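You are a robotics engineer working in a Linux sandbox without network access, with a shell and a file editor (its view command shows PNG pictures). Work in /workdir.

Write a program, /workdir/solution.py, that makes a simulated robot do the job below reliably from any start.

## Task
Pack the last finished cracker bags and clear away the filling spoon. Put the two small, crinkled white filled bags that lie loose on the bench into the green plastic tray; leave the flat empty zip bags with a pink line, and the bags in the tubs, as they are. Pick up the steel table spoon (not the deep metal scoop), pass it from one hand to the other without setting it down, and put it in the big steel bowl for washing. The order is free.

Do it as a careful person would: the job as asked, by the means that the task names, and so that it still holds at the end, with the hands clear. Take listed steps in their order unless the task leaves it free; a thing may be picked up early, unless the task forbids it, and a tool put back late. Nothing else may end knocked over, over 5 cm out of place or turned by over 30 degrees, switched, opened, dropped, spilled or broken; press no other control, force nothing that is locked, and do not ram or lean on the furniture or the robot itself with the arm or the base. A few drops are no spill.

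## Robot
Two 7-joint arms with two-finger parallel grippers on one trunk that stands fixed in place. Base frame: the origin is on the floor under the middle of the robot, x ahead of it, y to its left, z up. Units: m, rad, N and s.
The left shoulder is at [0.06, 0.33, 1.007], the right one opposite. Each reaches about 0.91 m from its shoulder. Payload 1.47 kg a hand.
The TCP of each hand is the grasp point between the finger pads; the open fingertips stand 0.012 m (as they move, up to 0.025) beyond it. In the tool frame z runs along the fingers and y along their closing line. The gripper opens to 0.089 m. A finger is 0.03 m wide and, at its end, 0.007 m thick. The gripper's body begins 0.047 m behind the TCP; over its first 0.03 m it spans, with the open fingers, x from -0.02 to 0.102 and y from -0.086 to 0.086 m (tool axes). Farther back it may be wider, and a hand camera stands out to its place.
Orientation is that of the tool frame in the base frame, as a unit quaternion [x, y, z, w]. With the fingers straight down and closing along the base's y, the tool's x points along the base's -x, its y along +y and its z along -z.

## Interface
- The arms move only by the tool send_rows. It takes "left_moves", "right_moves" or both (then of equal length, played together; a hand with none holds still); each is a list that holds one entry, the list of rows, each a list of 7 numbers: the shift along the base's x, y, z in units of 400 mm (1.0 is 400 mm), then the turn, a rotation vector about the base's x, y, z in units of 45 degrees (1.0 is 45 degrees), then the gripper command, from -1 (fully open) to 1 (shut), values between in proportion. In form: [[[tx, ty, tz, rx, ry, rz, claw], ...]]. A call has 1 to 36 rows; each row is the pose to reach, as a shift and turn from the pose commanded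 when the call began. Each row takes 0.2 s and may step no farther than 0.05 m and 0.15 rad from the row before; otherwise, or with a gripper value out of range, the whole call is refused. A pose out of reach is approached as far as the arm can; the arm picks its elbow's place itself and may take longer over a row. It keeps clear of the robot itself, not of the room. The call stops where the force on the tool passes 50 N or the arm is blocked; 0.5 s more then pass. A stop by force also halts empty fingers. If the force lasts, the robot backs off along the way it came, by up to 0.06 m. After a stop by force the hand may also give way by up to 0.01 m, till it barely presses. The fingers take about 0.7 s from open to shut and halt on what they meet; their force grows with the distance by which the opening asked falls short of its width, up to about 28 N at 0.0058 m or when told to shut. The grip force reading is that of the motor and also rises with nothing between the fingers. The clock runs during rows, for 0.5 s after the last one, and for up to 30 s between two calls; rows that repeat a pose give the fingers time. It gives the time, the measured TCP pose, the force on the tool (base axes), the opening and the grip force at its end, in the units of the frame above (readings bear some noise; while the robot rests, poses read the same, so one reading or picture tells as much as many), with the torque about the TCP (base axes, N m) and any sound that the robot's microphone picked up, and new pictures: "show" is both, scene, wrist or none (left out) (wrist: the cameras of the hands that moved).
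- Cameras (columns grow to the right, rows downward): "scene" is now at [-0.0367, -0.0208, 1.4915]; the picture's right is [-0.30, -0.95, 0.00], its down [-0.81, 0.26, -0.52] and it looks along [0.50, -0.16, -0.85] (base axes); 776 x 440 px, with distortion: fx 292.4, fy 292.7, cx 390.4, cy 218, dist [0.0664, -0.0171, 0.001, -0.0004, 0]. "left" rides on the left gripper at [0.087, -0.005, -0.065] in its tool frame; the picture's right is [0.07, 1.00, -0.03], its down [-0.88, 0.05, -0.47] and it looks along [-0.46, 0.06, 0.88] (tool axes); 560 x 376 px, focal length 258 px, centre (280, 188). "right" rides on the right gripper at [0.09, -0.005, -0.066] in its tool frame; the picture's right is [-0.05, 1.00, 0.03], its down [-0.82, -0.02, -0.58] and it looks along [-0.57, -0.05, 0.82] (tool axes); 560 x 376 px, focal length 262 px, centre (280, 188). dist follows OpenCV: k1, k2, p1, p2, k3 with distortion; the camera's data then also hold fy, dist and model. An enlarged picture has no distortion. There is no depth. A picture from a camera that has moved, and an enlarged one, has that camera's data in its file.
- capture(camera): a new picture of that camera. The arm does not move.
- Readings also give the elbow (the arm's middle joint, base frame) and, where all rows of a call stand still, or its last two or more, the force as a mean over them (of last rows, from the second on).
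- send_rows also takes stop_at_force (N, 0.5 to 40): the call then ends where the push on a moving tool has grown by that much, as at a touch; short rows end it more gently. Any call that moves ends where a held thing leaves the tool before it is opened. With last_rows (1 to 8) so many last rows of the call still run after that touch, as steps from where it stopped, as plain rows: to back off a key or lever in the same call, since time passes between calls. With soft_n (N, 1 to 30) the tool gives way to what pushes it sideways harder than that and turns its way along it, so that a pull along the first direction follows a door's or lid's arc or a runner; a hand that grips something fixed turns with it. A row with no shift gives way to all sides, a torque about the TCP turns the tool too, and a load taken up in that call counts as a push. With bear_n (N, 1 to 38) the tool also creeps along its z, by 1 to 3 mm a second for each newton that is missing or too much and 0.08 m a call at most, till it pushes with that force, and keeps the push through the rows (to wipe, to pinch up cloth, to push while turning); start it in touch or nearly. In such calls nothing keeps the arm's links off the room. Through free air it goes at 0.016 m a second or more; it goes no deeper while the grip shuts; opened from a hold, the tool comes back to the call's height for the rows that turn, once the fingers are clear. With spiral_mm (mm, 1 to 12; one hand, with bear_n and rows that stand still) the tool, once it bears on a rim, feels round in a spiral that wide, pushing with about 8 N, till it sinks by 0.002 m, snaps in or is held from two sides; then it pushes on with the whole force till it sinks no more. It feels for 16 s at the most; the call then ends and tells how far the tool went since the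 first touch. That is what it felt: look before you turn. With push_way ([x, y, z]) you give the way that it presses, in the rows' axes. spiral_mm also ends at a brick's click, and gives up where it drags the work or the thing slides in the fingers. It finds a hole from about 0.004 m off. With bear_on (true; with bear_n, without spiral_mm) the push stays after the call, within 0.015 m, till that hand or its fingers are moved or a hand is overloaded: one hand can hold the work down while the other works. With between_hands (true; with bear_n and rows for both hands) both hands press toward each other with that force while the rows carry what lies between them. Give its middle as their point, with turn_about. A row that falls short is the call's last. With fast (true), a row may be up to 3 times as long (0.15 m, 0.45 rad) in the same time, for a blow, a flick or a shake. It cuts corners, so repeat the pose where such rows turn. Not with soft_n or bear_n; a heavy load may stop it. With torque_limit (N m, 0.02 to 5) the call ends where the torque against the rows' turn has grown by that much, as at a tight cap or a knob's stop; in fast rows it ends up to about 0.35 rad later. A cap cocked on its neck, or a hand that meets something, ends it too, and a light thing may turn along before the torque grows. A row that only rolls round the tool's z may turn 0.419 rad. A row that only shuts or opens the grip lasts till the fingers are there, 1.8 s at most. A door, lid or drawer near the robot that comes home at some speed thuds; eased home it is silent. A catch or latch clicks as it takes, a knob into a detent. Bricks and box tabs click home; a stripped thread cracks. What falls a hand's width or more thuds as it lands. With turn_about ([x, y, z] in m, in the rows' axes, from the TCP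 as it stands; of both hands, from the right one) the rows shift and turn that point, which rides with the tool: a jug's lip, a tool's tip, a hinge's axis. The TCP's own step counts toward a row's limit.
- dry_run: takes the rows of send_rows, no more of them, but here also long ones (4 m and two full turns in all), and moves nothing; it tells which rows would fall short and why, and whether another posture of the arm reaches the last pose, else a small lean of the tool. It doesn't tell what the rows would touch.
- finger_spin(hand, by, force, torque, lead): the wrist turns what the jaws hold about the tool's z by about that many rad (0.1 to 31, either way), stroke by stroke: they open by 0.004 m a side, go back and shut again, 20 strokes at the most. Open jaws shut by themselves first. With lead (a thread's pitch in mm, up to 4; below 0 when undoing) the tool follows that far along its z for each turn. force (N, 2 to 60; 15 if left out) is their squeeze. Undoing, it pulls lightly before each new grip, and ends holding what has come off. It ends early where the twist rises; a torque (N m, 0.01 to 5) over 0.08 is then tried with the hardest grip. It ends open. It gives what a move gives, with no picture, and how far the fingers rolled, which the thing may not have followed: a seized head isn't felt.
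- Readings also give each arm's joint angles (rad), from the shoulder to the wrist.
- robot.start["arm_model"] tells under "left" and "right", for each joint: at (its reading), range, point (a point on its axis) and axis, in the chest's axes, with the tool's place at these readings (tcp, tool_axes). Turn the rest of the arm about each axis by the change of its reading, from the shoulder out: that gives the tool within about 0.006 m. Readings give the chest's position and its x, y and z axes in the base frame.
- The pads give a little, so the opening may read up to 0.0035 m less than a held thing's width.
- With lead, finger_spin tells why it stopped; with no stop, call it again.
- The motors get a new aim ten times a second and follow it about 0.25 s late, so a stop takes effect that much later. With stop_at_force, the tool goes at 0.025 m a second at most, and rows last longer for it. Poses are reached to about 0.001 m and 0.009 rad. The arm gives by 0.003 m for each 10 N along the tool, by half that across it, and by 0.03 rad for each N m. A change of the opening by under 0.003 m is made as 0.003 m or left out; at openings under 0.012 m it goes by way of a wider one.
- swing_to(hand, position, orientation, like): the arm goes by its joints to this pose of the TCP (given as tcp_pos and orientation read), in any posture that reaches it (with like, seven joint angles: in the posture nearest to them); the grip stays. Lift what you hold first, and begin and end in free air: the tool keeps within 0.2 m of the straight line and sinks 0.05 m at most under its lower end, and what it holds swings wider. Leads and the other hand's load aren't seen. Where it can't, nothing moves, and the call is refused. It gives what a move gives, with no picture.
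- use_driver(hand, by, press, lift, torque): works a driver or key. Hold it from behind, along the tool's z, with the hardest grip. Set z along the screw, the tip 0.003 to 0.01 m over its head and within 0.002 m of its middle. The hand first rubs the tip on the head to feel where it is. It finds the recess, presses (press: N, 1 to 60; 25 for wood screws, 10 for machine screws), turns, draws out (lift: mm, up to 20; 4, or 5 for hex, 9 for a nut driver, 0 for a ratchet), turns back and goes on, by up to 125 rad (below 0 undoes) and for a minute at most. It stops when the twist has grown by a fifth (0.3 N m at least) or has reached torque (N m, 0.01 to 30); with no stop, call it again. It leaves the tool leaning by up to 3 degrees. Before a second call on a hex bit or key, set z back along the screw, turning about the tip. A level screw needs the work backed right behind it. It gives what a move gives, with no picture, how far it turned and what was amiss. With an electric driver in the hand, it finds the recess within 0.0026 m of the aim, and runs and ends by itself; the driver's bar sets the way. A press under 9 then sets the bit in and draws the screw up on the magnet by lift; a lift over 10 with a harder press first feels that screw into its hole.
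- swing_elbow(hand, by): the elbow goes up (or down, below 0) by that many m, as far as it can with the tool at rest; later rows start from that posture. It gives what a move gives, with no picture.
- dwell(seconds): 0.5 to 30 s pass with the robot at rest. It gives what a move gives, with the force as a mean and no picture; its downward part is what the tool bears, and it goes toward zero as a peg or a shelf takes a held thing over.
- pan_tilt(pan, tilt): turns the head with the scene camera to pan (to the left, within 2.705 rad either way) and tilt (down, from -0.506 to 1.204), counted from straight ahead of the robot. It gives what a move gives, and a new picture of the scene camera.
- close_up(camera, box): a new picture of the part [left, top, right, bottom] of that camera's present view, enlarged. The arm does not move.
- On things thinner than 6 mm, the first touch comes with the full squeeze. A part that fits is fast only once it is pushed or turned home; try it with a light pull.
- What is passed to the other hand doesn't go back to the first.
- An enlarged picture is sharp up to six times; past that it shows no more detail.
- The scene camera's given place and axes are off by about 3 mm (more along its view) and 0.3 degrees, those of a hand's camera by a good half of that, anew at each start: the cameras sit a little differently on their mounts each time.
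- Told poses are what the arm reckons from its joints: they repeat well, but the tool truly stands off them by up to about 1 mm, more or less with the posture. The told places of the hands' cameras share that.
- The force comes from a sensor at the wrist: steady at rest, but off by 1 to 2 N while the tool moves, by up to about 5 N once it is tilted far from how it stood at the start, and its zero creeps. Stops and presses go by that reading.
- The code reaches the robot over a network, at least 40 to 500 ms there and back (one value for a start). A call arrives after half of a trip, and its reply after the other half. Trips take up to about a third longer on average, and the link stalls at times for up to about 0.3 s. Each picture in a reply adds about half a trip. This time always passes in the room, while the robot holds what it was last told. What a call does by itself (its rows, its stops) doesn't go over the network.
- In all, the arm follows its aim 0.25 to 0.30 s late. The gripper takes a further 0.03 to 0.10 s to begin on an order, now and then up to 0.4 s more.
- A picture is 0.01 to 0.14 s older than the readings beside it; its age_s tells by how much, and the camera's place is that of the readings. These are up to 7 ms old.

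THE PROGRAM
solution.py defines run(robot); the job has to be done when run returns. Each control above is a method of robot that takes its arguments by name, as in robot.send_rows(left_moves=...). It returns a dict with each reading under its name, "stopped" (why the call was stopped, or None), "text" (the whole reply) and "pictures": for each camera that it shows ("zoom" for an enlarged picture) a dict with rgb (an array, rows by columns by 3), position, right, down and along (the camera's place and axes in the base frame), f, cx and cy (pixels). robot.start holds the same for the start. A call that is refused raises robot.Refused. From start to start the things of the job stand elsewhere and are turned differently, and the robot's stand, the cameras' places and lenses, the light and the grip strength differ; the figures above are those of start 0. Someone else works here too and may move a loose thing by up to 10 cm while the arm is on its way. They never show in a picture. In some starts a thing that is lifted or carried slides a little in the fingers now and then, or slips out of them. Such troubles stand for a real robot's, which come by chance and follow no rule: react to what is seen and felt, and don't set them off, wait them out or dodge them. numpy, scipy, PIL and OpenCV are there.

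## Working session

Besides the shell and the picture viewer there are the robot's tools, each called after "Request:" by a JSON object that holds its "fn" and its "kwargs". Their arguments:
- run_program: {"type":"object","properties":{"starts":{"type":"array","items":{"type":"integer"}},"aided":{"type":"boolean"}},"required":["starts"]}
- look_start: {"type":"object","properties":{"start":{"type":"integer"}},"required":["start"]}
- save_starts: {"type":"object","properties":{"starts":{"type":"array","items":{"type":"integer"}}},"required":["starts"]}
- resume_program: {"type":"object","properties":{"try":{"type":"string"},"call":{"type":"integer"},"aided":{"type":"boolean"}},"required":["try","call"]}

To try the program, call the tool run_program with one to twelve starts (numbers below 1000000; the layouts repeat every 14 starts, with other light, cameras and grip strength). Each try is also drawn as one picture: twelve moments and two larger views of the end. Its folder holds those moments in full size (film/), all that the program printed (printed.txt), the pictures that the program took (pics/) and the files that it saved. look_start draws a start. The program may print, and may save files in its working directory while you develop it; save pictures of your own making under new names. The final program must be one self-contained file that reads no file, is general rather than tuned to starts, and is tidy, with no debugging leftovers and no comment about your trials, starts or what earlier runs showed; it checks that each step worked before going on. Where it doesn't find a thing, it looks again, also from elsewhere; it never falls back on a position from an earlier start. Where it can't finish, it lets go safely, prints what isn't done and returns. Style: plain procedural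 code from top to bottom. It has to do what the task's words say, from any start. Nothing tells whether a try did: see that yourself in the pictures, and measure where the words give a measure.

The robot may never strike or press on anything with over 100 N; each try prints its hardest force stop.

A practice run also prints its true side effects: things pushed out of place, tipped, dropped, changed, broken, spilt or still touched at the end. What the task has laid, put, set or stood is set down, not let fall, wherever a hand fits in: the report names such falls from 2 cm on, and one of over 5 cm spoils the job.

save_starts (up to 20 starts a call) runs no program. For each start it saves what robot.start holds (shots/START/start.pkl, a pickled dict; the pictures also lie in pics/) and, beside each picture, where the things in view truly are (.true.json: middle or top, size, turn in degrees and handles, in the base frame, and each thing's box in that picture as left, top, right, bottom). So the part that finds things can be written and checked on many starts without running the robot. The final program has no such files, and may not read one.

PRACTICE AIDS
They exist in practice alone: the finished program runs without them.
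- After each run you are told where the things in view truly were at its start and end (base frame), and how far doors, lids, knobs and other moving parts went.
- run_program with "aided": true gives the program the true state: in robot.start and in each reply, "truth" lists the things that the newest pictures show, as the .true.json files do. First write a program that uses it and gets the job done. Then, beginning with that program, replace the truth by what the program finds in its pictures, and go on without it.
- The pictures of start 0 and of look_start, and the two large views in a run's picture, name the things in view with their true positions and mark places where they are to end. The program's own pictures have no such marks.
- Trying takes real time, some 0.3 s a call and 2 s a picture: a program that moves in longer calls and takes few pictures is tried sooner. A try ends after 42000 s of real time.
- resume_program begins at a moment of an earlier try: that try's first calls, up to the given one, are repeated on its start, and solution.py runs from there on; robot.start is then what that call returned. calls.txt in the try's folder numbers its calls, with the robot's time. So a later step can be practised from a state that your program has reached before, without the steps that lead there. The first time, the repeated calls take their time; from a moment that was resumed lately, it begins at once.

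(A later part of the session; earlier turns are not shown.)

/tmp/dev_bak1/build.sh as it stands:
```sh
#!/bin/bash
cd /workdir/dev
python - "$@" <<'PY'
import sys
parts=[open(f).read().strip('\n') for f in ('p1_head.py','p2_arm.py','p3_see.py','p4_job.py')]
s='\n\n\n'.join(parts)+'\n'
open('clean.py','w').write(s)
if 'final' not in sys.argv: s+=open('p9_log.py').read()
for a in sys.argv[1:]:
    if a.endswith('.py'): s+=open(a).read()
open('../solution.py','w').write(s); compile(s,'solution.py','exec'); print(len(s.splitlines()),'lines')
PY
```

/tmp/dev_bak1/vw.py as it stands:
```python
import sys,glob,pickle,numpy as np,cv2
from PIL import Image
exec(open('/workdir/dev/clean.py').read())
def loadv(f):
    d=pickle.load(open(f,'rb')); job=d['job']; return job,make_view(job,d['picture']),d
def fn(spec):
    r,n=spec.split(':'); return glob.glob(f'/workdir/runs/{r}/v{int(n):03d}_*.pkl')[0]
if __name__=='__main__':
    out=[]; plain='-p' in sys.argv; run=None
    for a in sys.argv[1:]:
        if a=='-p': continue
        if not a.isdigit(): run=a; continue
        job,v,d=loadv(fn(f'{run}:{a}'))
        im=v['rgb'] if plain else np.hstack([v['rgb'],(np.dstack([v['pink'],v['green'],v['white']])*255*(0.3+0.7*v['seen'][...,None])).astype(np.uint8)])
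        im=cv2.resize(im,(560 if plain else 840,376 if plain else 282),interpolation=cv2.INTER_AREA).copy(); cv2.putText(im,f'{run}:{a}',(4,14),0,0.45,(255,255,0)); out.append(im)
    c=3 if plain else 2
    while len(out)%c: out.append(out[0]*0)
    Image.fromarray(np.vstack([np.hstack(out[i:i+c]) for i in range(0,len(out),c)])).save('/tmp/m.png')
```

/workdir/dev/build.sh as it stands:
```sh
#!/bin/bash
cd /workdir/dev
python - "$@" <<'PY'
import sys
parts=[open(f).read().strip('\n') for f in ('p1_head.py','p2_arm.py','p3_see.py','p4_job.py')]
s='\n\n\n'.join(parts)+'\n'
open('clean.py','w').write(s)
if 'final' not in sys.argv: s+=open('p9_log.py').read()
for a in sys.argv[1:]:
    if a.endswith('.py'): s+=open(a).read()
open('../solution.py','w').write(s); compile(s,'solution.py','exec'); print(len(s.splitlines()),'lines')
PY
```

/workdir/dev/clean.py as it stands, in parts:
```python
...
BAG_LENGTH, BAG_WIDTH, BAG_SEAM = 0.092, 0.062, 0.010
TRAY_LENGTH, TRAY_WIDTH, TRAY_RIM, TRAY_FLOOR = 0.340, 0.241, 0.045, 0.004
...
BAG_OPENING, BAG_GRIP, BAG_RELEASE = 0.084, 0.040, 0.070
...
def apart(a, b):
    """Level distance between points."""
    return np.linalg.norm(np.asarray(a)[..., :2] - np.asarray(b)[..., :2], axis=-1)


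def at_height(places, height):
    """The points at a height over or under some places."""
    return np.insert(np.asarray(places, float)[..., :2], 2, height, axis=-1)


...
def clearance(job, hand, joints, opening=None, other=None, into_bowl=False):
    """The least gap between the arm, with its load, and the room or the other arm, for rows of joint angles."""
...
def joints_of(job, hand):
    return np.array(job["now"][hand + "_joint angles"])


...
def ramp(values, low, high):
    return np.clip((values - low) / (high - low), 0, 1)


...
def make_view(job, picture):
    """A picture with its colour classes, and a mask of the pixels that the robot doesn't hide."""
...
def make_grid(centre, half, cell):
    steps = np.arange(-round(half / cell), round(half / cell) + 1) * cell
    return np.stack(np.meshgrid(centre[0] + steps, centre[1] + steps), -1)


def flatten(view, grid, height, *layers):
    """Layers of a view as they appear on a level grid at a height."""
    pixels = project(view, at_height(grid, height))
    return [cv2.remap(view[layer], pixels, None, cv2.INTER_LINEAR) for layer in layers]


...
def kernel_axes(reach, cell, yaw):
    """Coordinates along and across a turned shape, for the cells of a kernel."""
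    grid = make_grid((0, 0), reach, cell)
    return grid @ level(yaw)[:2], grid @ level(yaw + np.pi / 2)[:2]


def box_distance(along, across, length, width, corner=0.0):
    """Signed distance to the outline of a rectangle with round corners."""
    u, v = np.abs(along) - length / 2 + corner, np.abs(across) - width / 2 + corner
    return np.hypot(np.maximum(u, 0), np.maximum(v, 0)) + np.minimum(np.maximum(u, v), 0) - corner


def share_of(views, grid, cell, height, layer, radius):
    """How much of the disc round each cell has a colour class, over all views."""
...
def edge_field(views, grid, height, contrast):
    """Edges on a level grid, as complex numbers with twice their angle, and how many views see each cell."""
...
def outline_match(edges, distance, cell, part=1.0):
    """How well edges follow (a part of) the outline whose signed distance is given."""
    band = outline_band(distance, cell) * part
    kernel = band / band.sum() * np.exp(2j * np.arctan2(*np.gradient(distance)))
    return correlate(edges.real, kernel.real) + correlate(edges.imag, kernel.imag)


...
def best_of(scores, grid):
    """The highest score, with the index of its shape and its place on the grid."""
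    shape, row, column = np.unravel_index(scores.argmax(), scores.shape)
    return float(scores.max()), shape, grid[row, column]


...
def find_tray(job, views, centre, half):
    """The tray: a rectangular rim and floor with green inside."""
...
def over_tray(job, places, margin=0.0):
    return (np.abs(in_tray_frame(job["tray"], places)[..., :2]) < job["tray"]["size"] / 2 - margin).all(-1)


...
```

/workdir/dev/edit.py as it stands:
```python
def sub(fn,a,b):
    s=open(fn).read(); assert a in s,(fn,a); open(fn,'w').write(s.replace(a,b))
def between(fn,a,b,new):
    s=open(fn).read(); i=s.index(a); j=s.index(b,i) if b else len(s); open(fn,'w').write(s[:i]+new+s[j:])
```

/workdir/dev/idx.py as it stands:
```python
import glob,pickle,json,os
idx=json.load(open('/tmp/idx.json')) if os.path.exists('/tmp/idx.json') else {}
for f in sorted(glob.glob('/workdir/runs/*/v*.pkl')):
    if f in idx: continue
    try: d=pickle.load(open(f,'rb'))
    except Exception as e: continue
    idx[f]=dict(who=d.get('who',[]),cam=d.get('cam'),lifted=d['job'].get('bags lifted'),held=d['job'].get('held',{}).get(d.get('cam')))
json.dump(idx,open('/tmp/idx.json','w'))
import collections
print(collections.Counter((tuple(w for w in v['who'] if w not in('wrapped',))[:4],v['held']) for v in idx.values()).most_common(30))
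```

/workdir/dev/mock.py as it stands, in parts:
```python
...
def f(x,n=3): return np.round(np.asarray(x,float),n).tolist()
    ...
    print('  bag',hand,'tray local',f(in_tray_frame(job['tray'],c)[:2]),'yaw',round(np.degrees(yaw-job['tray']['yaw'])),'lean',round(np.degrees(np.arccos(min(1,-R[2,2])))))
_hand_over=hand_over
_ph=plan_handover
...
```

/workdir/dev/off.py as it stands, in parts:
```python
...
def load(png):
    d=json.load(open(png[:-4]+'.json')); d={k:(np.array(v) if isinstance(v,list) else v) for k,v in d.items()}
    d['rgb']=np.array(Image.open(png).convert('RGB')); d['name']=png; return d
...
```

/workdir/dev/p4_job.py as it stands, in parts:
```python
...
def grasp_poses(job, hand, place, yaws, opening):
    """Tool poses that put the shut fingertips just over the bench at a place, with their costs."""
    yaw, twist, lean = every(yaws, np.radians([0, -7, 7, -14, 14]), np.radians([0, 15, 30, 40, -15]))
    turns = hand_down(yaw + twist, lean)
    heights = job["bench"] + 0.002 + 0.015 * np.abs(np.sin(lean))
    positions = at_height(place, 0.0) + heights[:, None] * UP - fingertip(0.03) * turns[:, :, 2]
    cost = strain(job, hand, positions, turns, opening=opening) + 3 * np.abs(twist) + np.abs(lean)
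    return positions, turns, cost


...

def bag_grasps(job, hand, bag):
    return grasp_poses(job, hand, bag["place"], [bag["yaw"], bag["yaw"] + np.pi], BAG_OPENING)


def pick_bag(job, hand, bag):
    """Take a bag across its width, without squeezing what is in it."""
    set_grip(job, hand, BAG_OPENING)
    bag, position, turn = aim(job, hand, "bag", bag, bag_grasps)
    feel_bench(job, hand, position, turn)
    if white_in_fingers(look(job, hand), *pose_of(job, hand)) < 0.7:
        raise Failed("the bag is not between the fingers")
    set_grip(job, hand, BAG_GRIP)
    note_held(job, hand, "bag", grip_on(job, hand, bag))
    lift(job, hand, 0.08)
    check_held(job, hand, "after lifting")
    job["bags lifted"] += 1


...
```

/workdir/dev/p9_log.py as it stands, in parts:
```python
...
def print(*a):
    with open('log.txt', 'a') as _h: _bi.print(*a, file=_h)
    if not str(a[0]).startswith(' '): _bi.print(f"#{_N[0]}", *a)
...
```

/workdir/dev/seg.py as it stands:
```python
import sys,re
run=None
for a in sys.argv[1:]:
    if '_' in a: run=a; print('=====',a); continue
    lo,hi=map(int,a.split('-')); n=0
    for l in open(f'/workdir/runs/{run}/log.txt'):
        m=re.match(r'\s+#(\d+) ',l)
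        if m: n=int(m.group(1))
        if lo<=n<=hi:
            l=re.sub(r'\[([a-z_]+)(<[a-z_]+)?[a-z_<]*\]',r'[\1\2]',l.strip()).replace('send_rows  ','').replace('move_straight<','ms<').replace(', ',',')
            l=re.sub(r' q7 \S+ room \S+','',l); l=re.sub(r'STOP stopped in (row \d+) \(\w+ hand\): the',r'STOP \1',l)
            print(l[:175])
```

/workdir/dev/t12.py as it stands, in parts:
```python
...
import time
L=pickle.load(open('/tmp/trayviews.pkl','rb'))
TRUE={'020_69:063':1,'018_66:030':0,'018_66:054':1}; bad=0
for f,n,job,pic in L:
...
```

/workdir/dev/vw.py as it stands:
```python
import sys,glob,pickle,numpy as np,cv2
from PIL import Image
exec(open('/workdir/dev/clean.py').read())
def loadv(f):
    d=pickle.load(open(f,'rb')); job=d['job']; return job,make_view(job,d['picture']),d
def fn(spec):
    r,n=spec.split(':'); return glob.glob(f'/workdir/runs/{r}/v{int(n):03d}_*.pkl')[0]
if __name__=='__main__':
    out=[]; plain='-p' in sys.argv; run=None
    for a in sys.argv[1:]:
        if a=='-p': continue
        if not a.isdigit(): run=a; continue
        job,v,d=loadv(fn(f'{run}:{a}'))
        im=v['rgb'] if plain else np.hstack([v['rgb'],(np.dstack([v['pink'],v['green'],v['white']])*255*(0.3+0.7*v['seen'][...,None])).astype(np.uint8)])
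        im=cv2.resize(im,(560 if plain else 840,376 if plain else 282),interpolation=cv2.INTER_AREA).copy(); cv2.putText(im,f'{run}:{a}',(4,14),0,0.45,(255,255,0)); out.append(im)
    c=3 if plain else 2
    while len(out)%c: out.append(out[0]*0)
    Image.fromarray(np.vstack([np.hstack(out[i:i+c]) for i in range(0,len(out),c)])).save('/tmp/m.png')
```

View /tmp/m.png

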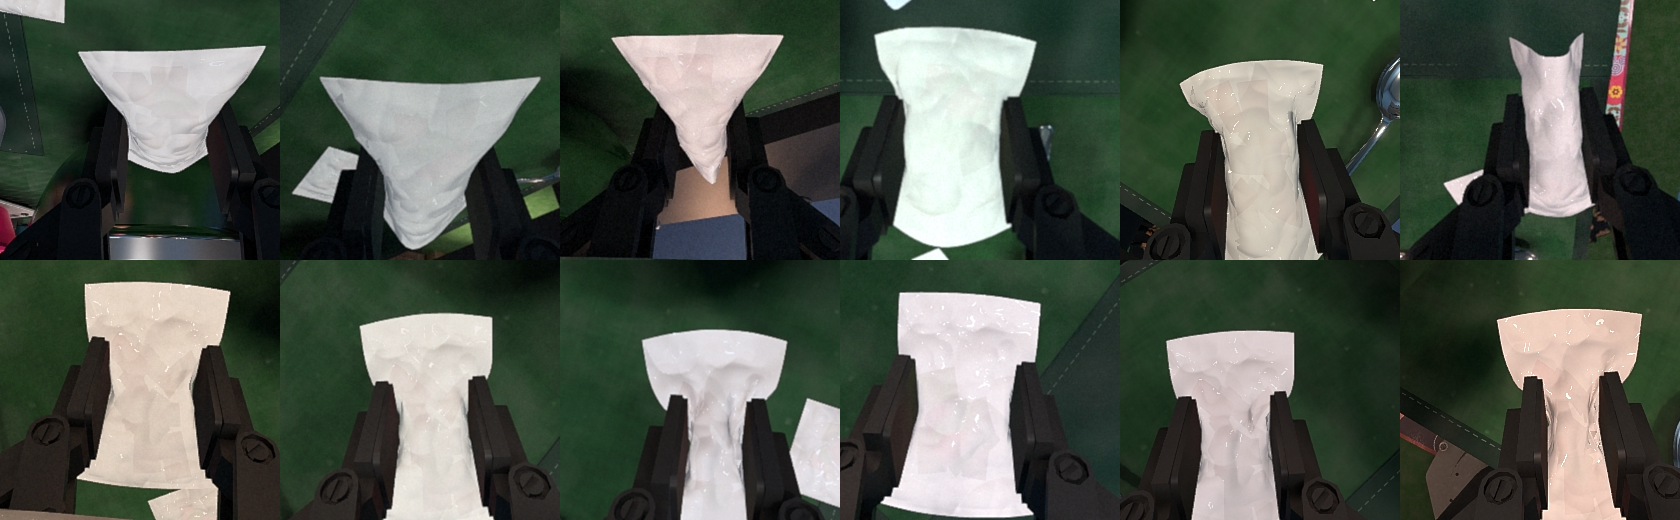

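```bash
cd /workdir/dev; export OMP_NUM_THREADS=1 OPENBLAS_NUM_THREADS=1; cat > e22.py <<'E'
from edit import *
sub('p4_job.py','''    heights = job["bench"] + 0.002 + 0.015 * np.abs(np.sin(lean))''','''    heights = job["bench"] + 0.002 + 0.013 * np.abs(np.sin(lean))''')
between('p4_job.py','def bag_grasps','def pick_bag','''def bag_grasps(job, hand, bag):
    """Grasps under a bag's bulge: as upright and as low as can be, with the fingers' lowest corners at its middle."""
    positions, turns, cost = grasp_poses(job, hand, bag["place"], [bag["yaw"], bag["yaw"] + np.pi], BAG_OPENING)
    slopes = turns[:, 2, 0]
    shifts = at_height(np.clip(0.03 * slopes, -0.01, 0.01)[:, None] * turns[:, :, 0], -0.0015)
    return positions + shifts, turns, cost + 2 * np.abs(slopes)


''')
sub('mock.py',"_hand_over=hand_over","""_fb=feel_bench
def feel_bench(job,hand,position,turn):
    _fb(job,hand,position,turn); print('  grasp lean',round(np.degrees(np.arcsin(turn[2,0]))),'gap',f(clearance(job,hand,joints_of(job,hand)[None])[0]),'q6',f(joints_of(job,hand)[5],2))
_hand_over=hand_over""")
E
python e22.py; ./build.sh; python mock.py 0 1 2 3 4 5 6 7 8 9 10 11 12 13 | grep "start\|grasp\|Trouble\|FAIL\|!!\|Not" | tr '\n' ' ' | sed 's/start/\nstart/g; s/  grasp/|/g'
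```

```text
1464 lines

start 0 | lean 0 gap 0.036 q6 0.52 | lean 0 gap 0.019 q6 0.67 | lean 0 gap 0.029 q6 0.42 
start 1 | lean 0 gap 0.036 q6 0.81 | lean 0 gap 0.037 q6 0.79 | lean 0 gap 0.029 q6 0.51 
start 2 | lean 0 gap 0.026 q6 0.69 | lean 0 gap 0.037 q6 0.56 | lean 0 gap 0.029 q6 0.38 
start 3 | lean 0 gap 0.037 q6 0.42 | lean 0 gap 0.037 q6 0.49 | lean 0 gap 0.029 q6 0.32 
start 4 | lean 0 gap 0.021 q6 0.43 | lean 0 gap 0.037 q6 0.71 | lean 0 gap 0.029 q6 0.43 
start 5 | lean 0 gap 0.037 q6 0.41 | lean 0 gap 0.037 q6 0.64 | lean 0 gap 0.029 q6 0.38 
start 6 | lean 0 gap 0.037 q6 0.34 | lean 0 gap 0.037 q6 0.49 | lean 0 gap 0.029 q6 0.28 
start 7 | lean 0 gap 0.037 q6 0.74 | lean 0 gap 0.03 q6 0.88 | lean 0 gap 0.029 q6 0.56 
start 8 | lean 0 gap 0.037 q6 0.76 | lean 0 gap 0.037 q6 0.56 | lean 0 gap 0.029 q6 0.49 
start 9 | lean 0 gap 0.013 q6 0.41 | lean 0 gap 0.011 q6 0.61 | lean 0 gap 0.029 q6 0.33 
start 10 | lean 0 gap 0.037 q6 0.38 | lean 0 gap 0.037 q6 0.53 | lean 0 gap 0.029 q6 0.61 
start 11 | lean 0 gap 0.016 q6 0.51 | lean 0 gap 0.037 q6 0.5 | lean 0 gap 0.029 q6 0.34 
start 12 | lean 0 gap 0.035 q6 0.49 | lean 0 gap 0.037 q6 0.63 | lean 0 gap 0.029 q6 0.78 
start 13 | lean 15 gap 0.038 q6 0.77 | lean -15 gap 0.037 q6 1.11 | lean 0 gap 0.029 q6 0.76 
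```

Request:
{"fn": "run_program", "kwargs": {"starts": [69,83,97,65,79,136,137,150,151,57,63,64], "aided": true}}

```text
start 69: the program ran to its end; ended at 303 s after 112 calls; force stops 0; side effects: none; picture: runs/022_start69/film.png
truly, at the start (base frame, m): fresh cracker bag middle [0.656, 0.099, 0.723], turned -76.0 degrees; green tray top [0.928, -0.373, 0.717], turned 142.0 degrees; fresh cracker bag middle [0.719, 0.0, 0.723], turned 43.0 degrees; spoon middle [0.51, 0.068, 0.722], turned -46.0 degrees
truly, at the end (base frame, m): fresh cracker bag middle [0.846, -0.379, 0.725]; green tray top [0.928, -0.373, 0.717], turned 142.0 degrees; fresh cracker bag middle [0.905, -0.307, 0.726]; spoon middle [0.796, 0.309, 0.763], turned -34.0 degrees
#75 Trouble: the spoon is not where it seemed to be.
#112 cpu 58.8

start 83: the program ran to its end; ended at 300 s after 116 calls; force stops 0; side effects: none; picture: runs/022_start83/film.png
truly, at the start (base frame, m): fresh cracker bag middle [0.656, 0.099, 0.723], turned -76.0 degrees; green tray top [0.928, -0.373, 0.717], turned 142.0 degrees; fresh cracker bag middle [0.719, 0.0, 0.723], turned 43.0 degrees; spoon middle [0.51, 0.068, 0.722], turned -46.0 degrees
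truly, at the end (base frame, m): fresh cracker bag middle [0.846, -0.37, 0.726]; green tray top [0.928, -0.373, 0.717], turned 142.0 degrees; fresh cracker bag middle [0.906, -0.298, 0.726]; spoon middle [0.79, 0.313, 0.763], turned -39.0 degrees
#80 Trouble: the right hand doesn't have the spoon by its neck.
#116 cpu 58.5

start 97: the program ran to its end; ended at 464 s after 164 calls; force stops 0; side effects: none; picture: runs/022_start97/film.png
truly, at the start (base frame, m): fresh cracker bag middle [0.656, 0.099, 0.723], turned -76.0 degrees; green tray top [0.928, -0.373, 0.717], turned 142.0 degrees; fresh cracker bag middle [0.719, 0.0, 0.723], turned 43.0 degrees; spoon middle [0.51, 0.068, 0.722], turned -46.0 degrees
truly, at the end (base frame, m): fresh cracker bag middle [0.818, -0.356, 0.726]; green tray top [0.928, -0.373, 0.717], turned 142.0 degrees; fresh cracker bag middle [0.841, -0.303, 0.729]; spoon middle [0.792, 0.31, 0.762], turned -44.0 degrees
#93 Trouble: the right hand has no clear way to the bag.
#131 Trouble: no loose bag is to be seen.
#131 Not done: the two bags were not both seen to be in the tray.
#164 cpu 69.7

start 65: the program ran to its end; ended at 241 s after 94 calls; force stops 0; side effects: none; picture: runs/022_start65/film.png
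truly, at the start (base frame, m): fresh cracker bag middle [0.382, -0.052, 0.721], turned 66.0 degrees; green tray top [0.878, -0.164, 0.715], turned 3.0 degrees; fresh cracker bag middle [0.528, -0.058, 0.721], turned -88.0 degrees; spoon middle [0.394, -0.193, 0.72], turned -14.0 degrees; mixing bowl top [0.355, 0.149, 0.715], turned -8.0 degrees; mixed cracker bag middle [0.55, 0.173, 0.899], turned -107.0 degrees; mixed cracker bag middle [0.534, 0.105, 0.877], turned -74.0 degrees; mixed cracker bag middle [0.594, 0.083, 0.909], turned 157.0 degrees; mixed cracker bag middle [0.591, 0.116, 0.899], turned -88.0 degrees; mixed cracker bag middle [0.592, 0.173, 0.905], turned -168.0 degrees; mixed cracker bag middle [0.561, 0.142, 0.851], turned -76.0 degrees; mixed cracker bag middle [0.542, 0.166, 0.842], turned -120.0 degrees; mixed cracker bag middle [0.582, 0.046, 0.864], turned -37.0 degrees; mixed cracker bag middle [0.643, 0.097, 0.898], turned 6.0 degrees; steel mixing bowl middle [0.355, 0.149, 0.774], turned -8.0 degrees; mixed cracker bag middle [0.616, 0.22, 0.878], turned -164.0 degrees
truly, at the end (base frame, m): fresh cracker bag middle [0.811, -0.213, 0.724]; green tray top [0.878, -0.164, 0.715], turned 3.0 degrees; fresh cracker bag middle [0.789, -0.118, 0.724]; spoon middle [0.37, 0.172, 0.761], turned -123.0 degrees; mixing bowl top [0.355, 0.149, 0.715], turned -8.0 degrees
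#94 cpu 55.7

start 79: the program ran to its end; ended at 267 s after 93 calls; force stops 0; side effects: none; picture: runs/022_start79/film.png
truly, at the start (base frame, m): fresh cracker bag middle [0.382, -0.052, 0.721], turned 66.0 degrees; green tray top [0.878, -0.164, 0.715], turned 3.0 degrees; fresh cracker bag middle [0.528, -0.058, 0.721], turned -88.0 degrees; spoon middle [0.394, -0.193, 0.72], turned -14.0 degrees; mixing bowl top [0.355, 0.149, 0.715], turned -8.0 degrees; mixed cracker bag middle [0.55, 0.173, 0.899], turned -107.0 degrees; mixed cracker bag middle [0.534, 0.105, 0.877], turned -74.0 degrees; mixed cracker bag middle [0.594, 0.083, 0.909], turned 157.0 degrees; mixed cracker bag middle [0.591, 0.116, 0.899], turned -88.0 degrees; mixed cracker bag middle [0.592, 0.173, 0.905], turned -168.0 degrees; mixed cracker bag middle [0.561, 0.142, 0.851], turned -76.0 degrees; mixed cracker bag middle [0.542, 0.166, 0.842], turned -120.0 degrees; mixed cracker bag middle [0.6, 0.122, 0.88], turned 155.0 degrees; mixed cracker bag middle [0.582, 0.046, 0.864], turned -37.0 degrees; steel mixing bowl middle [0.355, 0.149, 0.774], turned -8.0 degrees; mixed cracker bag middle [0.643, 0.097, 0.898], turned 6.0 degrees
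truly, at the end (base frame, m): fresh cracker bag middle [0.82, -0.218, 0.723]; green tray top [0.878, -0.164, 0.715], turned 3.0 degrees; fresh cracker bag middle [0.789, -0.121, 0.724]; spoon middle [0.361, 0.166, 0.761], turned -100.0 degrees; mixing bowl top [0.355, 0.148, 0.715], turned -8.0 degrees
#93 cpu 56.3

start 136: the program ran to its end; ended at 344 s after 111 calls; force stops 0; side effects: none; picture: runs/022_start136/film.png
truly, at the start (base frame, m): fresh cracker bag middle [0.228, 0.648, 0.739], turned 93.0 degrees; green tray top [0.581, 0.376, 0.733], turned -41.0 degrees; fresh cracker bag middle [0.368, 0.693, 0.739], turned 72.0 degrees; spoon middle [0.178, 0.83, 0.738], turned 47.0 degrees; mixing bowl top [0.436, 0.981, 0.733], turned -26.0 degrees
truly, at the end (base frame, m): fresh cracker bag middle [0.549, 0.333, 0.742]; green tray top [0.581, 0.376, 0.733], turned -41.0 degrees; fresh cracker bag middle [0.612, 0.412, 0.742]; spoon middle [0.455, 0.98, 0.778], turned 139.0 degrees; mixing bowl top [0.439, 0.989, 0.733], turned -24.0 degrees; mixed cracker bag middle [0.552, 0.681, 0.909], turned 20.0 degrees; mixed cracker bag middle [0.563, 0.663, 0.87], turned 157.0 degrees; mixed cracker bag middle [0.544, 0.751, 0.927], turned 114.0 degrees; mixed cracker bag middle [0.511, 0.732, 0.882], turned -81.0 degrees; mixed cracker bag middle [0.589, 0.728, 0.916], turned -37.0 degrees; mixed cracker bag middle [0.632, 0.656, 0.913], turned 19.0 degrees; mixed cracker bag middle [0.619, 0.705, 0.926], turned 103.0 degrees; mixed cracker bag middle [0.564, 0.777, 0.917], turned -131.0 degrees; mixed cracker bag middle [0.516, 0.808, 0.895], turned -117.0 degrees; mixed cracker bag middle [0.582, 0.707, 0.844],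 turned 41.0 degrees; mixed cracker bag middle [0.656, 0.747, 0.941], turned -42.0 degrees
#111 cpu 52.5

start 137: the program ran to its end; ended at 315 s after 108 calls; force stops 0; side effects: none; picture: runs/022_start137/film.png
truly, at the start (base frame, m): fresh cracker bag middle [0.446, 0.579, 0.74], turned -47.0 degrees; green tray top [0.705, 0.205, 0.734], turned -39.0 degrees; fresh cracker bag middle [0.488, 0.469, 0.74], turned -45.0 degrees; spoon middle [0.286, 0.53, 0.738], turned 45.0 degrees; mixing bowl top [0.542, 0.804, 0.734], turned -52.0 degrees; mixed cracker bag middle [0.667, 0.509, 0.91], turned 21.0 degrees; mixed cracker bag middle [0.624, 0.559, 0.883], turned -79.0 degrees; mixed cracker bag middle [0.657, 0.579, 0.927], turned 115.0 degrees; mixed cracker bag middle [0.627, 0.635, 0.895], turned -115.0 degrees; mixed cracker bag middle [0.679, 0.492, 0.87], turned 159.0 degrees; mixed cracker bag middle [0.677, 0.605, 0.918], turned -130.0 degrees; mixed cracker bag middle [0.703, 0.557, 0.916], turned -36.0 degrees; mixed cracker bag middle [0.689, 0.573, 0.878], turned -151.0 degrees; mixed cracker bag middle [0.628, 0.618, 0.83], turned -122.0 degrees; mixed cracker bag middle [0.724, 0.547, 0.895], turned -74.0 degrees; mixed cracker bag middle [0.733, 0.535, 0.927], turned 105.0 degrees
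truly, at the end (base frame, m): fresh cracker bag middle [0.68, 0.171, 0.743]; green tray top [0.705, 0.205, 0.734], turned -39.0 degrees; fresh cracker bag middle [0.738, 0.242, 0.742]; spoon middle [0.556, 0.789, 0.778], turned 109.0 degrees; mixing bowl top [0.55, 0.806, 0.734], turned -51.0 degrees; mixed cracker bag middle [0.657, 0.579, 0.927], turned 115.0 degrees; mixed cracker bag middle [0.624, 0.559, 0.883], turned -79.0 degrees; mixed cracker bag middle [0.627, 0.635, 0.895], turned -115.0 degrees; mixed cracker bag middle [0.667, 0.509, 0.91], turned 21.0 degrees; mixed cracker bag middle [0.677, 0.605, 0.918], turned -130.0 degrees; mixed cracker bag middle [0.703, 0.557, 0.916], turned -36.0 degrees; mixed cracker bag middle [0.633, 0.546, 0.832], turned -63.0 degrees; mixed cracker bag middle [0.679, 0.492, 0.87], turned 159.0 degrees; mixed cracker bag middle [0.687, 0.604, 0.899], turned 113.0 degrees; mixed cracker bag middle [0.628, 0.618, 0.83], turned -122.0 degrees; mixed cracker bag middle [0.684, 0.675, 0.918], turned -149.0 degrees
#108 cpu 53.6

start 150: the program ran to its end; ended at 304 s after 107 calls; force stops 0; side effects: none; picture: runs/022_start150/film.png
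truly, at the start (base frame, m): fresh cracker bag middle [0.228, 0.648, 0.739], turned 93.0 degrees; green tray top [0.581, 0.376, 0.733], turned -41.0 degrees; fresh cracker bag middle [0.368, 0.693, 0.739], turned 72.0 degrees; spoon middle [0.178, 0.83, 0.738], turned 47.0 degrees
truly, at the end (base frame, m): fresh cracker bag middle [0.609, 0.408, 0.742]; green tray top [0.581, 0.376, 0.733], turned -41.0 degrees; fresh cracker bag middle [0.547, 0.337, 0.742]; spoon middle [0.457, 0.973, 0.78], turned 146.0 degrees; mixing bowl top [0.443, 0.986, 0.733], turned -26.0 degrees; mixed cracker bag middle [0.552, 0.681, 0.909], turned 20.0 degrees; mixed cracker bag middle [0.563, 0.663, 0.87], turned 157.0 degrees; mixed cracker bag middle [0.544, 0.751, 0.927], turned 114.0 degrees; mixed cracker bag middle [0.511, 0.732, 0.882], turned -81.0 degrees; mixed cracker bag middle [0.589, 0.728, 0.916], turned -37.0 degrees; mixed cracker bag middle [0.632, 0.656, 0.913], turned 19.0 degrees; mixed cracker bag middle [0.619, 0.705, 0.926], turned 103.0 degrees; mixed cracker bag middle [0.564, 0.777, 0.917], turned -131.0 degrees; mixed cracker bag middle [0.519, 0.719, 0.832], turned -65.0 degrees; mixed cracker bag middle [0.516, 0.808, 0.895], turned -117.0 degrees; mixed cracker bag middle [0.582, 0.707, 0.844], turned 41.0 degrees
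#107 cpu 53.3

start 151: the program ran to its end; ended at 324 s after 116 calls; force stops 0; side effects: none; picture: runs/022_start151/film.png
truly, at the start (base frame, m): fresh cracker bag middle [0.446, 0.579, 0.74], turned -47.0 degrees; green tray top [0.705, 0.205, 0.734], turned -39.0 degrees; fresh cracker bag middle [0.488, 0.469, 0.74], turned -45.0 degrees; spoon middle [0.286, 0.53, 0.738], turned 45.0 degrees; mixing bowl top [0.542, 0.804, 0.734], turned -52.0 degrees; mixed cracker bag middle [0.657, 0.579, 0.927], turned 115.0 degrees; mixed cracker bag middle [0.624, 0.559, 0.883], turned -79.0 degrees; mixed cracker bag middle [0.667, 0.509, 0.91], turned 21.0 degrees; mixed cracker bag middle [0.627, 0.635, 0.895], turned -115.0 degrees
truly, at the end (base frame, m): fresh cracker bag middle [0.673, 0.17, 0.742]; green tray top [0.705, 0.205, 0.734], turned -39.0 degrees; fresh cracker bag middle [0.739, 0.243, 0.742]; spoon middle [0.555, 0.791, 0.779], turned 109.0 degrees; mixing bowl top [0.546, 0.81, 0.734], turned -49.0 degrees; mixed cracker bag middle [0.657, 0.579, 0.927], turned 115.0 degrees; mixed cracker bag middle [0.624, 0.559, 0.883], turned -79.0 degrees; mixed cracker bag middle [0.627, 0.635, 0.895], turned -115.0 degrees; mixed cracker bag middle [0.667, 0.509, 0.91], turned 21.0 degrees; mixed cracker bag middle [0.677, 0.605, 0.918], turned -130.0 degrees; mixed cracker bag middle [0.703, 0.557, 0.916], turned -36.0 degrees; mixed cracker bag middle [0.633, 0.546, 0.832], turned -63.0 degrees; mixed cracker bag middle [0.679, 0.492, 0.87], turned 159.0 degrees; mixed cracker bag middle [0.628, 0.618, 0.83], turned -122.0 degrees; mixed cracker bag middle [0.684, 0.675, 0.918], turned -149.0 degrees; mixed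 cracker bag middle [0.672, 0.645, 0.87], turned -118.0 degrees
#116 cpu 59.7

start 57: the program ran to its end; ended at 241 s after 91 calls; force stops 0; side effects: none; picture: runs/022_start57/film.png
truly, at the start (base frame, m): fresh cracker bag middle [0.568, 0.039, 0.726], turned 59.0 degrees; green tray top [0.89, -0.469, 0.72], turned -36.0 degrees; fresh cracker bag middle [0.615, -0.069, 0.726], turned 119.0 degrees; spoon middle [0.43, -0.023, 0.725], turned 146.0 degrees; mixing bowl top [0.718, 0.225, 0.72], turned -59.0 degrees
truly, at the end (base frame, m): fresh cracker bag middle [0.787, -0.458, 0.729]; green tray top [0.89, -0.469, 0.72], turned -36.0 degrees; fresh cracker bag middle [0.867, -0.405, 0.729]; spoon middle [0.709, 0.244, 0.765], turned -60.0 degrees; mixing bowl top [0.719, 0.223, 0.72], turned -59.0 degrees
#91 cpu 53.4

start 63: the program ran to its end; ended at 308 s after 98 calls; force stops 0; side effects: none; picture: runs/022_start63/film.png
truly, at the start (base frame, m): fresh cracker bag middle [0.487, 0.094, 0.721], turned 61.0 degrees; green tray top [0.885, -0.372, 0.715], turned -34.0 degrees; fresh cracker bag middle [0.611, 0.022, 0.721], turned -127.0 degrees; spoon middle [0.445, 0.01, 0.72], turned -24.0 degrees; mixing bowl top [0.653, 0.285, 0.715], turned -38.0 degrees
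truly, at the end (base frame, m): fresh cracker bag middle [0.805, -0.378, 0.724]; green tray top [0.885, -0.372, 0.715], turned -34.0 degrees; fresh cracker bag middle [0.854, -0.307, 0.724]; spoon middle [0.645, 0.3, 0.76], turned -59.0 degrees; mixing bowl top [0.653, 0.284, 0.715], turned -38.0 degrees
#98 cpu 53.3

start 64: the program ran to its end; ended at 248 s after 99 calls; force stops 0; side effects: none; picture: runs/022_start64/film.png
truly, at the start (base frame, m): fresh cracker bag middle [0.446, 0.128, 0.735], turned 64.0 degrees; green tray top [0.799, -0.337, 0.729], turned -40.0 degrees; fresh cracker bag middle [0.514, -0.15, 0.735], turned 143.0 degrees; spoon middle [0.354, 0.008, 0.734], turned 117.0 degrees; mixing bowl top [0.65, 0.266, 0.729], turned -42.0 degrees; mixed cracker bag middle [0.727, 0.094, 0.89], turned -116.0 degrees; steel mixing bowl middle [0.65, 0.266, 0.787], turned -42.0 degrees; mixed cracker bag middle [0.757, 0.038, 0.922], turned 114.0 degrees; mixed cracker bag middle [0.785, 0.134, 0.913], turned -150.0 degrees; mixed cracker bag middle [0.777, 0.064, 0.913], turned -131.0 degrees; mixed cracker bag middle [0.723, 0.018, 0.878], turned -80.0 degrees; mixed cracker bag middle [0.773, 0.104, 0.865], turned -118.0 degrees; mixed cracker bag middle [0.728, 0.077, 0.825], turned -123.0 degrees; mixed cracker bag middle [0.775, 0.134, 0.856], turned -163.0 degrees; mixed cracker bag middle [0.817, 0.106, 0.919], turned 149.0 degrees; mixed cracker bag middle [0.766, -0.032, 0.905], turned 20.0 degrees
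truly, at the end (base frame, m): fresh cracker bag middle [0.766, -0.372, 0.737]; green tray top [0.799, -0.337, 0.729], turned -40.0 degrees; fresh cracker bag middle [0.761, -0.243, 0.737]; spoon middle [0.647, 0.283, 0.773], turned -82.0 degrees; mixing bowl top [0.651, 0.258, 0.729], turned -42.0 degrees
truly, parts that move: kitchen scale tare button slides from 0 (shut) to 2 (open) mm: -0 at the start, -0 to -0 on the way, -0 at the end
#99 cpu 53.2
```

```bash
cd /workdir/dev; export OMP_NUM_THREADS=1 OPENBLAS_NUM_THREADS=1; python seg.py 022_start97 25-131 | grep -v "travel\|fit_rim\|ms<\|swing_to\|('bag',\[\])\|set_grip\|TRUTH\|look<aim" | cut -c1-130 | awk '/capture/{c=$1; next} {print c, $0}'
```

```text
 ===== 022_start97
#27 white_in_fingers (0.0s): 1.0
#29 find_tray (1.6s): {'place': [0.927,-0.374,0.714],'size': [0.347,0.246],'yaw': 2.478}
#29 #32 t=120.0 [touch<place_bag] R rows 17 p[0.8213,-0.3556,0.7466] w0.04 g0.4 F[-0.1,0.4,0.4] gap 0.009
#38 find_tray (1.6s): {'place': [0.927,-0.377,0.714],'size': [0.34,0.241],'yaw': 2.478}
#38 find_packed (0.3s): [[0.819,-0.356]]
#38 count_packed (2.1s): (1,1)
#41 find_loose (0.4s): ('bag',[([0.72,0.0],133,0.91)])
#41 find_loose (0.3s): ('bag',[([0.717,0.0],132,0.94)])
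#41 find_loose (0.2s): ('bag',[([0.717,0.0],132,0.94)])
#41 #49 t=164.7 [touch<feel_bench] R rows 20 p[0.7167,-0.0003,0.7309] w0.084 g0.2 F[-0.7,0.4,1.0] gap 0.028 STOP row 15 force on the t
#41 lowest_fingertip (0.0s): 0.7137
#51 white_in_fingers (0.0s): 1.0
#54 white_in_fingers (0.0s): 1.0
#56 find_tray (1.5s): {'place': [0.927,-0.374,0.714],'size': [0.347,0.246],'yaw': 2.478}
#56 #59 t=185.7 [touch<place_bag] R rows 17 p[0.8951,-0.2969,0.7499] w0.04 g0.0 F[0.1,1.5,0.3] gap 0.025
#64 find_tray (1.5s): {'place': [0.927,-0.377,0.714],'size': [0.34,0.241],'yaw': 2.478}
#64 find_packed (0.3s): [[0.819,-0.356]]
#66 find_packed (0.3s): [[0.819,-0.356]]
#66 count_packed (2.4s): (1,1)
#71 find_loose (0.4s): ('bag',[([0.841,-0.054],148,0.51)])
#91 Trouble: the right hand has no clear way to the bag.
#96 find_tray (1.5s): {'place': [0.927,-0.377,0.714],'size': [0.34,0.241],'yaw': 2.478}
#96 find_packed (0.3s): [[0.819,-0.359]]
#98 find_packed (0.3s): [[0.819,-0.356]]
#98 count_packed (2.5s): (1,1)
#131 Trouble: no loose bag is to be seen.
#131 Not done: the two bags were not both seen to be in the tray.
```

```bash
cd /workdir/dev; export OMP_NUM_THREADS=1 OPENBLAS_NUM_THREADS=1; python seg.py 022_start97 56-63 | grep -v "fit_rim\|find_tray" | cut -c1-130; python vw.py -p 022_start97 54 56 64 66 71 38
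```

```text
===== 022_start97
#56 t=175.2 capture right [look<look_from_above]
TRUTH fresh cracker bag [0.875,-0.321,0.877] yaw None tilt None
#57 t=179.7 [travel<place_bag] R rows 6 p[0.895,-0.2969,0.8398] w0.04 g0.0 F[0.2,1.6,0.2] gap 0.063
TRUTH fresh cracker bag [0.831,-0.297,0.735] yaw None tilt None
#58 t=181.4 [ms<place_bag] R rows 4 p[0.895,-0.2965,0.7986] w0.04 g0.1 F[-0.2,1.7,0.2] gap 0.037
TRUTH fresh cracker bag [0.818,-0.356,0.726] yaw None tilt None
TRUTH fresh cracker bag [0.841,-0.303,0.729] yaw None tilt None
#59 t=185.7 [touch<place_bag] R rows 17 p[0.8951,-0.2969,0.7499] w0.04 g0.0 F[0.1,1.5,0.3] gap 0.025
#60 t=187.2 [set_grip<let_go] R rows 2 p[0.8951,-0.297,0.7499] w0.0701 g0.1 F[0.0,1.7,0.2] gap 0.022
#61 t=190.0 [ms<lift] R rows 9 p[0.8948,-0.2972,0.8495] w0.0701 g0.1 F[0.0,1.8,-0.1] gap 0.075
#62 t=191.5 [set_grip<count_packed] R rows 2 p[0.8948,-0.2973,0.8497] w0.0887 g0.0 F[-0.1,1.9,0.0] gap 0.078
#63 t=194.3 [travel<look_from_above] R rows 5 p[0.8416,-0.2843,1.0112] w0.0887 g0.0 F[-0.2,1.8,0.3] gap 0.126
```

View /tmp/m.png

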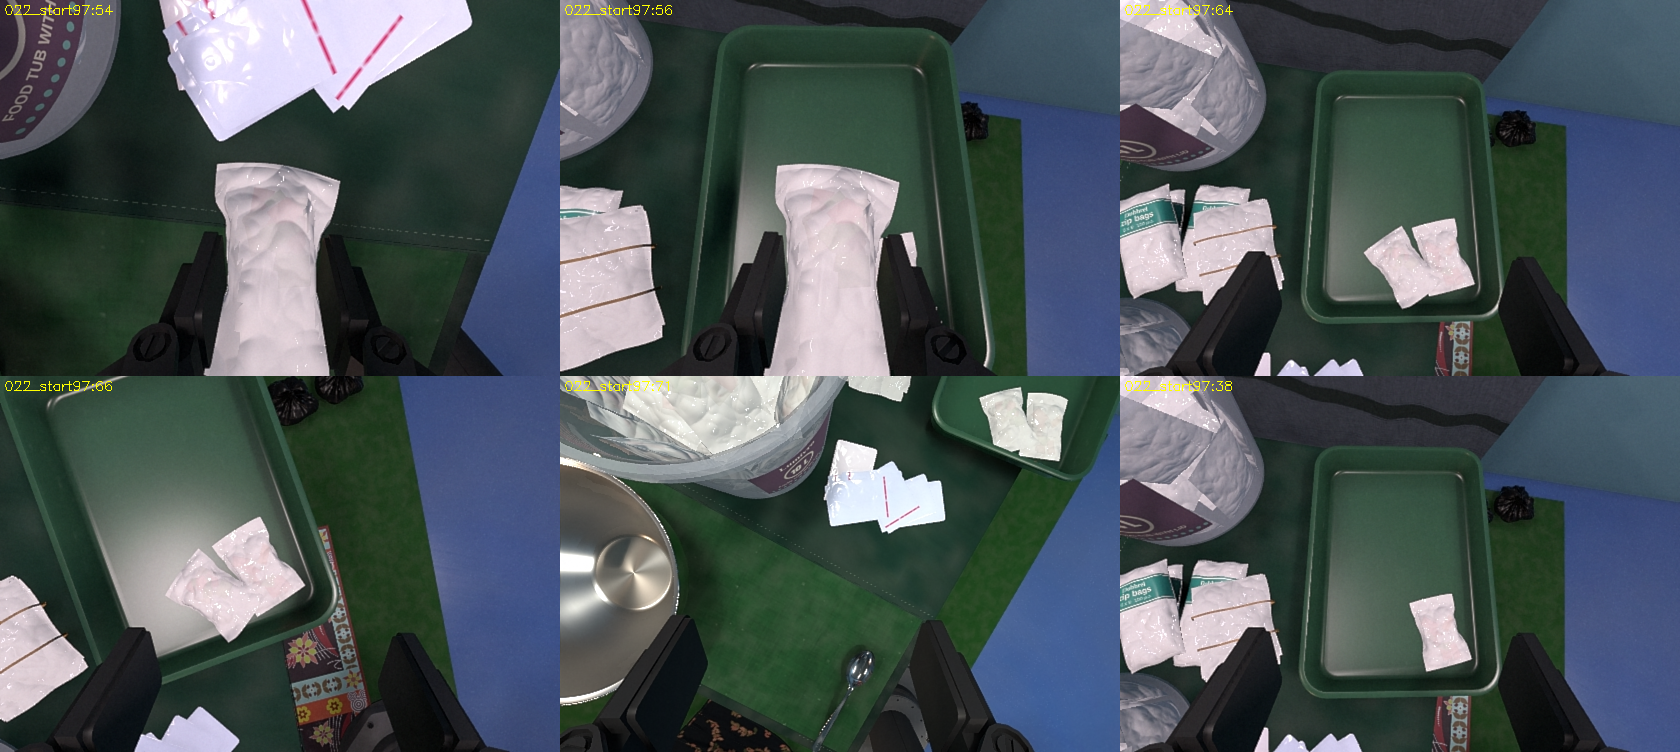

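```bash
cd /workdir/dev; export OMP_NUM_THREADS=1 OPENBLAS_NUM_THREADS=1; python idx.py >/dev/null; cat > t10f.py <<'E'
import json,pickle
from vw import *
idx=json.load(open('/tmp/idx.json')); L=pickle.load(open('/tmp/trayviews.pkl','rb')); have={r[0] for r in L}
for f,v in idx.items():
    if 'count_packed' not in v['who'] or f in have: continue
    job,view,d=loadv(f)
    if 'relocate' in v['who']: job['tray']=find_tray(job,[view],job['tray']['place'],0.36)
    L.append((f,v['lifted'],job,d['picture']))
pickle.dump(L,open('/tmp/trayviews.pkl','wb')); print(len(L))
E
python t10f.py; cat > t10g.py <<'E'
import json,pickle
from vw import *
L=pickle.load(open('/tmp/trayviews.pkl','rb'))
TRUE={'020_69:063':1,'018_66:030':0,'018_66:054':1}
def outline(job,view,margin,mode):
    cell=0.003
    grid = make_grid(job["tray"]["place"], 0.21, cell)
    places=at_height(grid,0.)
    height=job["bench"] + TRAY_FLOOR + BAG_SEAM
    edges=edge_field([view],grid,height,0.015)[0]*over_tray(job,places,margin)
    s=[]
    for y in np.radians(np.arange(0,180,6)):
        a,c=kernel_axes(0.06,cell,y); d=box_distance(a,c,BAG_LENGTH,BAG_WIDTH-0.004); ends=np.abs(a)>BAG_LENGTH/2-0.004
        m=np.maximum([outline_match(edges,d,cell,p) for p in [ends&(a>0),ends&(a<0),~ends&(c>0),~ends&(c<0)]],0)
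        s.append(m.prod(0)**(1/4))
    s=np.array(s)
    s*=over_tray(job,places,0.03)*ramp(share_of([view],grid,cell,height,'white',0.025),0.3,0.8)
    r=[]
    for _ in range(3):
        sc,_,p=best_of(s,grid); r.append(round(sc,2)); s*=apart(grid,p)>mode
    return r
def flood(job,view,t):
    grid = make_grid(job["tray"]["place"], 0.21, 0.003); height=job["bench"] + TRAY_FLOOR + BAG_SEAM
    floor=over_tray(job,at_height(grid,0.),0.022)
    white,tone,seen=flatten(view,grid,height,'white','tone','seen'); tone=tone.mean(2)
    sharp=cv2.GaussianBlur(np.abs(tone-cv2.GaussianBlur(tone,(0,0),1.2)),(0,0),1.0)>t
    n,lab=cv2.connectedComponents((floor&~sharp).astype(np.uint8),connectivity=4)
    fl=np.isin(lab,lab[(white<0.5)&(lab>0)])
    cov=cv2.morphologyEx((floor&~fl&(white*seen>0.5)).astype(np.uint8),cv2.MORPH_OPEN,np.ones((7,7)))
    return cov.sum()*0.003**2/(BAG_LENGTH*BAG_WIDTH)
V=[(f.split('/')[3].replace('start','')+':'+f.split('/')[4][1:4],n,job,make_view(job,pic)) for f,n,job,pic in L]
for t in (0.012,0.018,0.025):
    A={0:[],1:[],2:[]}
    for name,n,job,view in V: A[TRUE.get(name,min(n,2))].append((round(float(flood(job,view,t)),2),name))
    print(t,A[0],'\n one',sorted(A[1])[:2],sorted(A[1])[-3:],'\n two',sorted(A[2])[:6],[a for a in A[2] if '022_97' in a[1]])
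for par in [(0.022,0.055),(0.008,0.055),(0.008,0.045)]:
    T=[];Fa=[]
    for name,n,job,view in V:
        n=TRUE.get(name,min(n,2)); r=outline(job,view,*par)
        T+=[(x,name) for x in r[:n]]; Fa+=[(r[n],name)]
    print(par,'true',sorted(T)[:6],'\n   false',sorted(Fa)[::-1][:3])
E
time python t10g.py
```

```text
154
0.012 [(0.0, '018_66:030')] 
 one [(0.56, '020_45:035'), (0.89, '010_7:035')] [(1.27, '010_9:050'), (1.28, '018_30:035'), (1.4, '020_69:063')] 
 two [(1.74, '022_97:064'), (1.75, '022_97:096'), (1.8, '015_36:061'), (1.82, '010_9:073'), (1.83, '011_22:060'), (1.86, '020_94:056')] [(1.74, '022_97:064'), (1.96, '022_97:066'), (1.75, '022_97:096'), (1.95, '022_97:098')]
0.018 [(0.0, '018_66:030')] 
 one [(0.0, '020_45:035'), (0.09, '020_69:063')] [(1.17, '018_30:035'), (1.18, '020_47:036'), (1.25, '020_51:034')] 
 two [(1.19, '020_45:060'), (1.28, '018_30:060'), (1.74, '022_97:064'), (1.75, '022_97:096'), (1.8, '015_36:061'), (1.82, '010_9:073')] [(1.74, '022_97:064'), (1.85, '022_97:066'), (1.75, '022_97:096'), (1.84, '022_97:098')]
0.025 [(0.0, '018_66:030')] 
 one [(0.0, '020_45:035'), (0.0, '020_69:063')] [(1.16, '018_30:035'), (1.17, '020_47:036'), (1.24, '020_51:034')] 
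 two [(0.09, '022_97:066'), (0.1, '022_97:098'), (1.06, '018_30:060'), (1.14, '020_45:060'), (1.74, '022_97:064'), (1.75, '022_97:096')] [(1.74, '022_97:064'), (0.09, '022_97:066'), (1.75, '022_97:096'), (0.1, '022_97:098')]
(0.022, 0.055) true [(0.29, '022_97:066'), (0.31, '022_97:098'), (0.43, '022_97:096'), (0.44, '022_97:064'), (0.52, '020_45:035'), (0.65, '022_97:096')] 
   false [(0.4, '010_12:054'), (0.39, '022_83:037'), (0.38, '015_52:057')]
(0.008, 0.055) true [(0.5, '022_97:066'), (0.5, '022_97:098'), (0.52, '020_45:035'), (0.62, '022_97:096'), (0.63, '022_97:064'), (0.66, '022_97:096')] 
   false [(0.47, '011_17:032'), (0.41, '010_12:054'), (0.39, '022_83:037')]
(0.008, 0.045) true [(0.52, '020_45:035'), (0.52, '022_97:066'), (0.53, '022_97:098'), (0.62, '022_97:096'), (0.63, '022_97:064'), (0.66, '022_97:096')] 
   false [(0.47, '011_17:032'), (0.41, '010_12:054'), (0.39, '022_83:037')]
real	2m37.270s
user	2m33.127s
sys	0m1.553s
```

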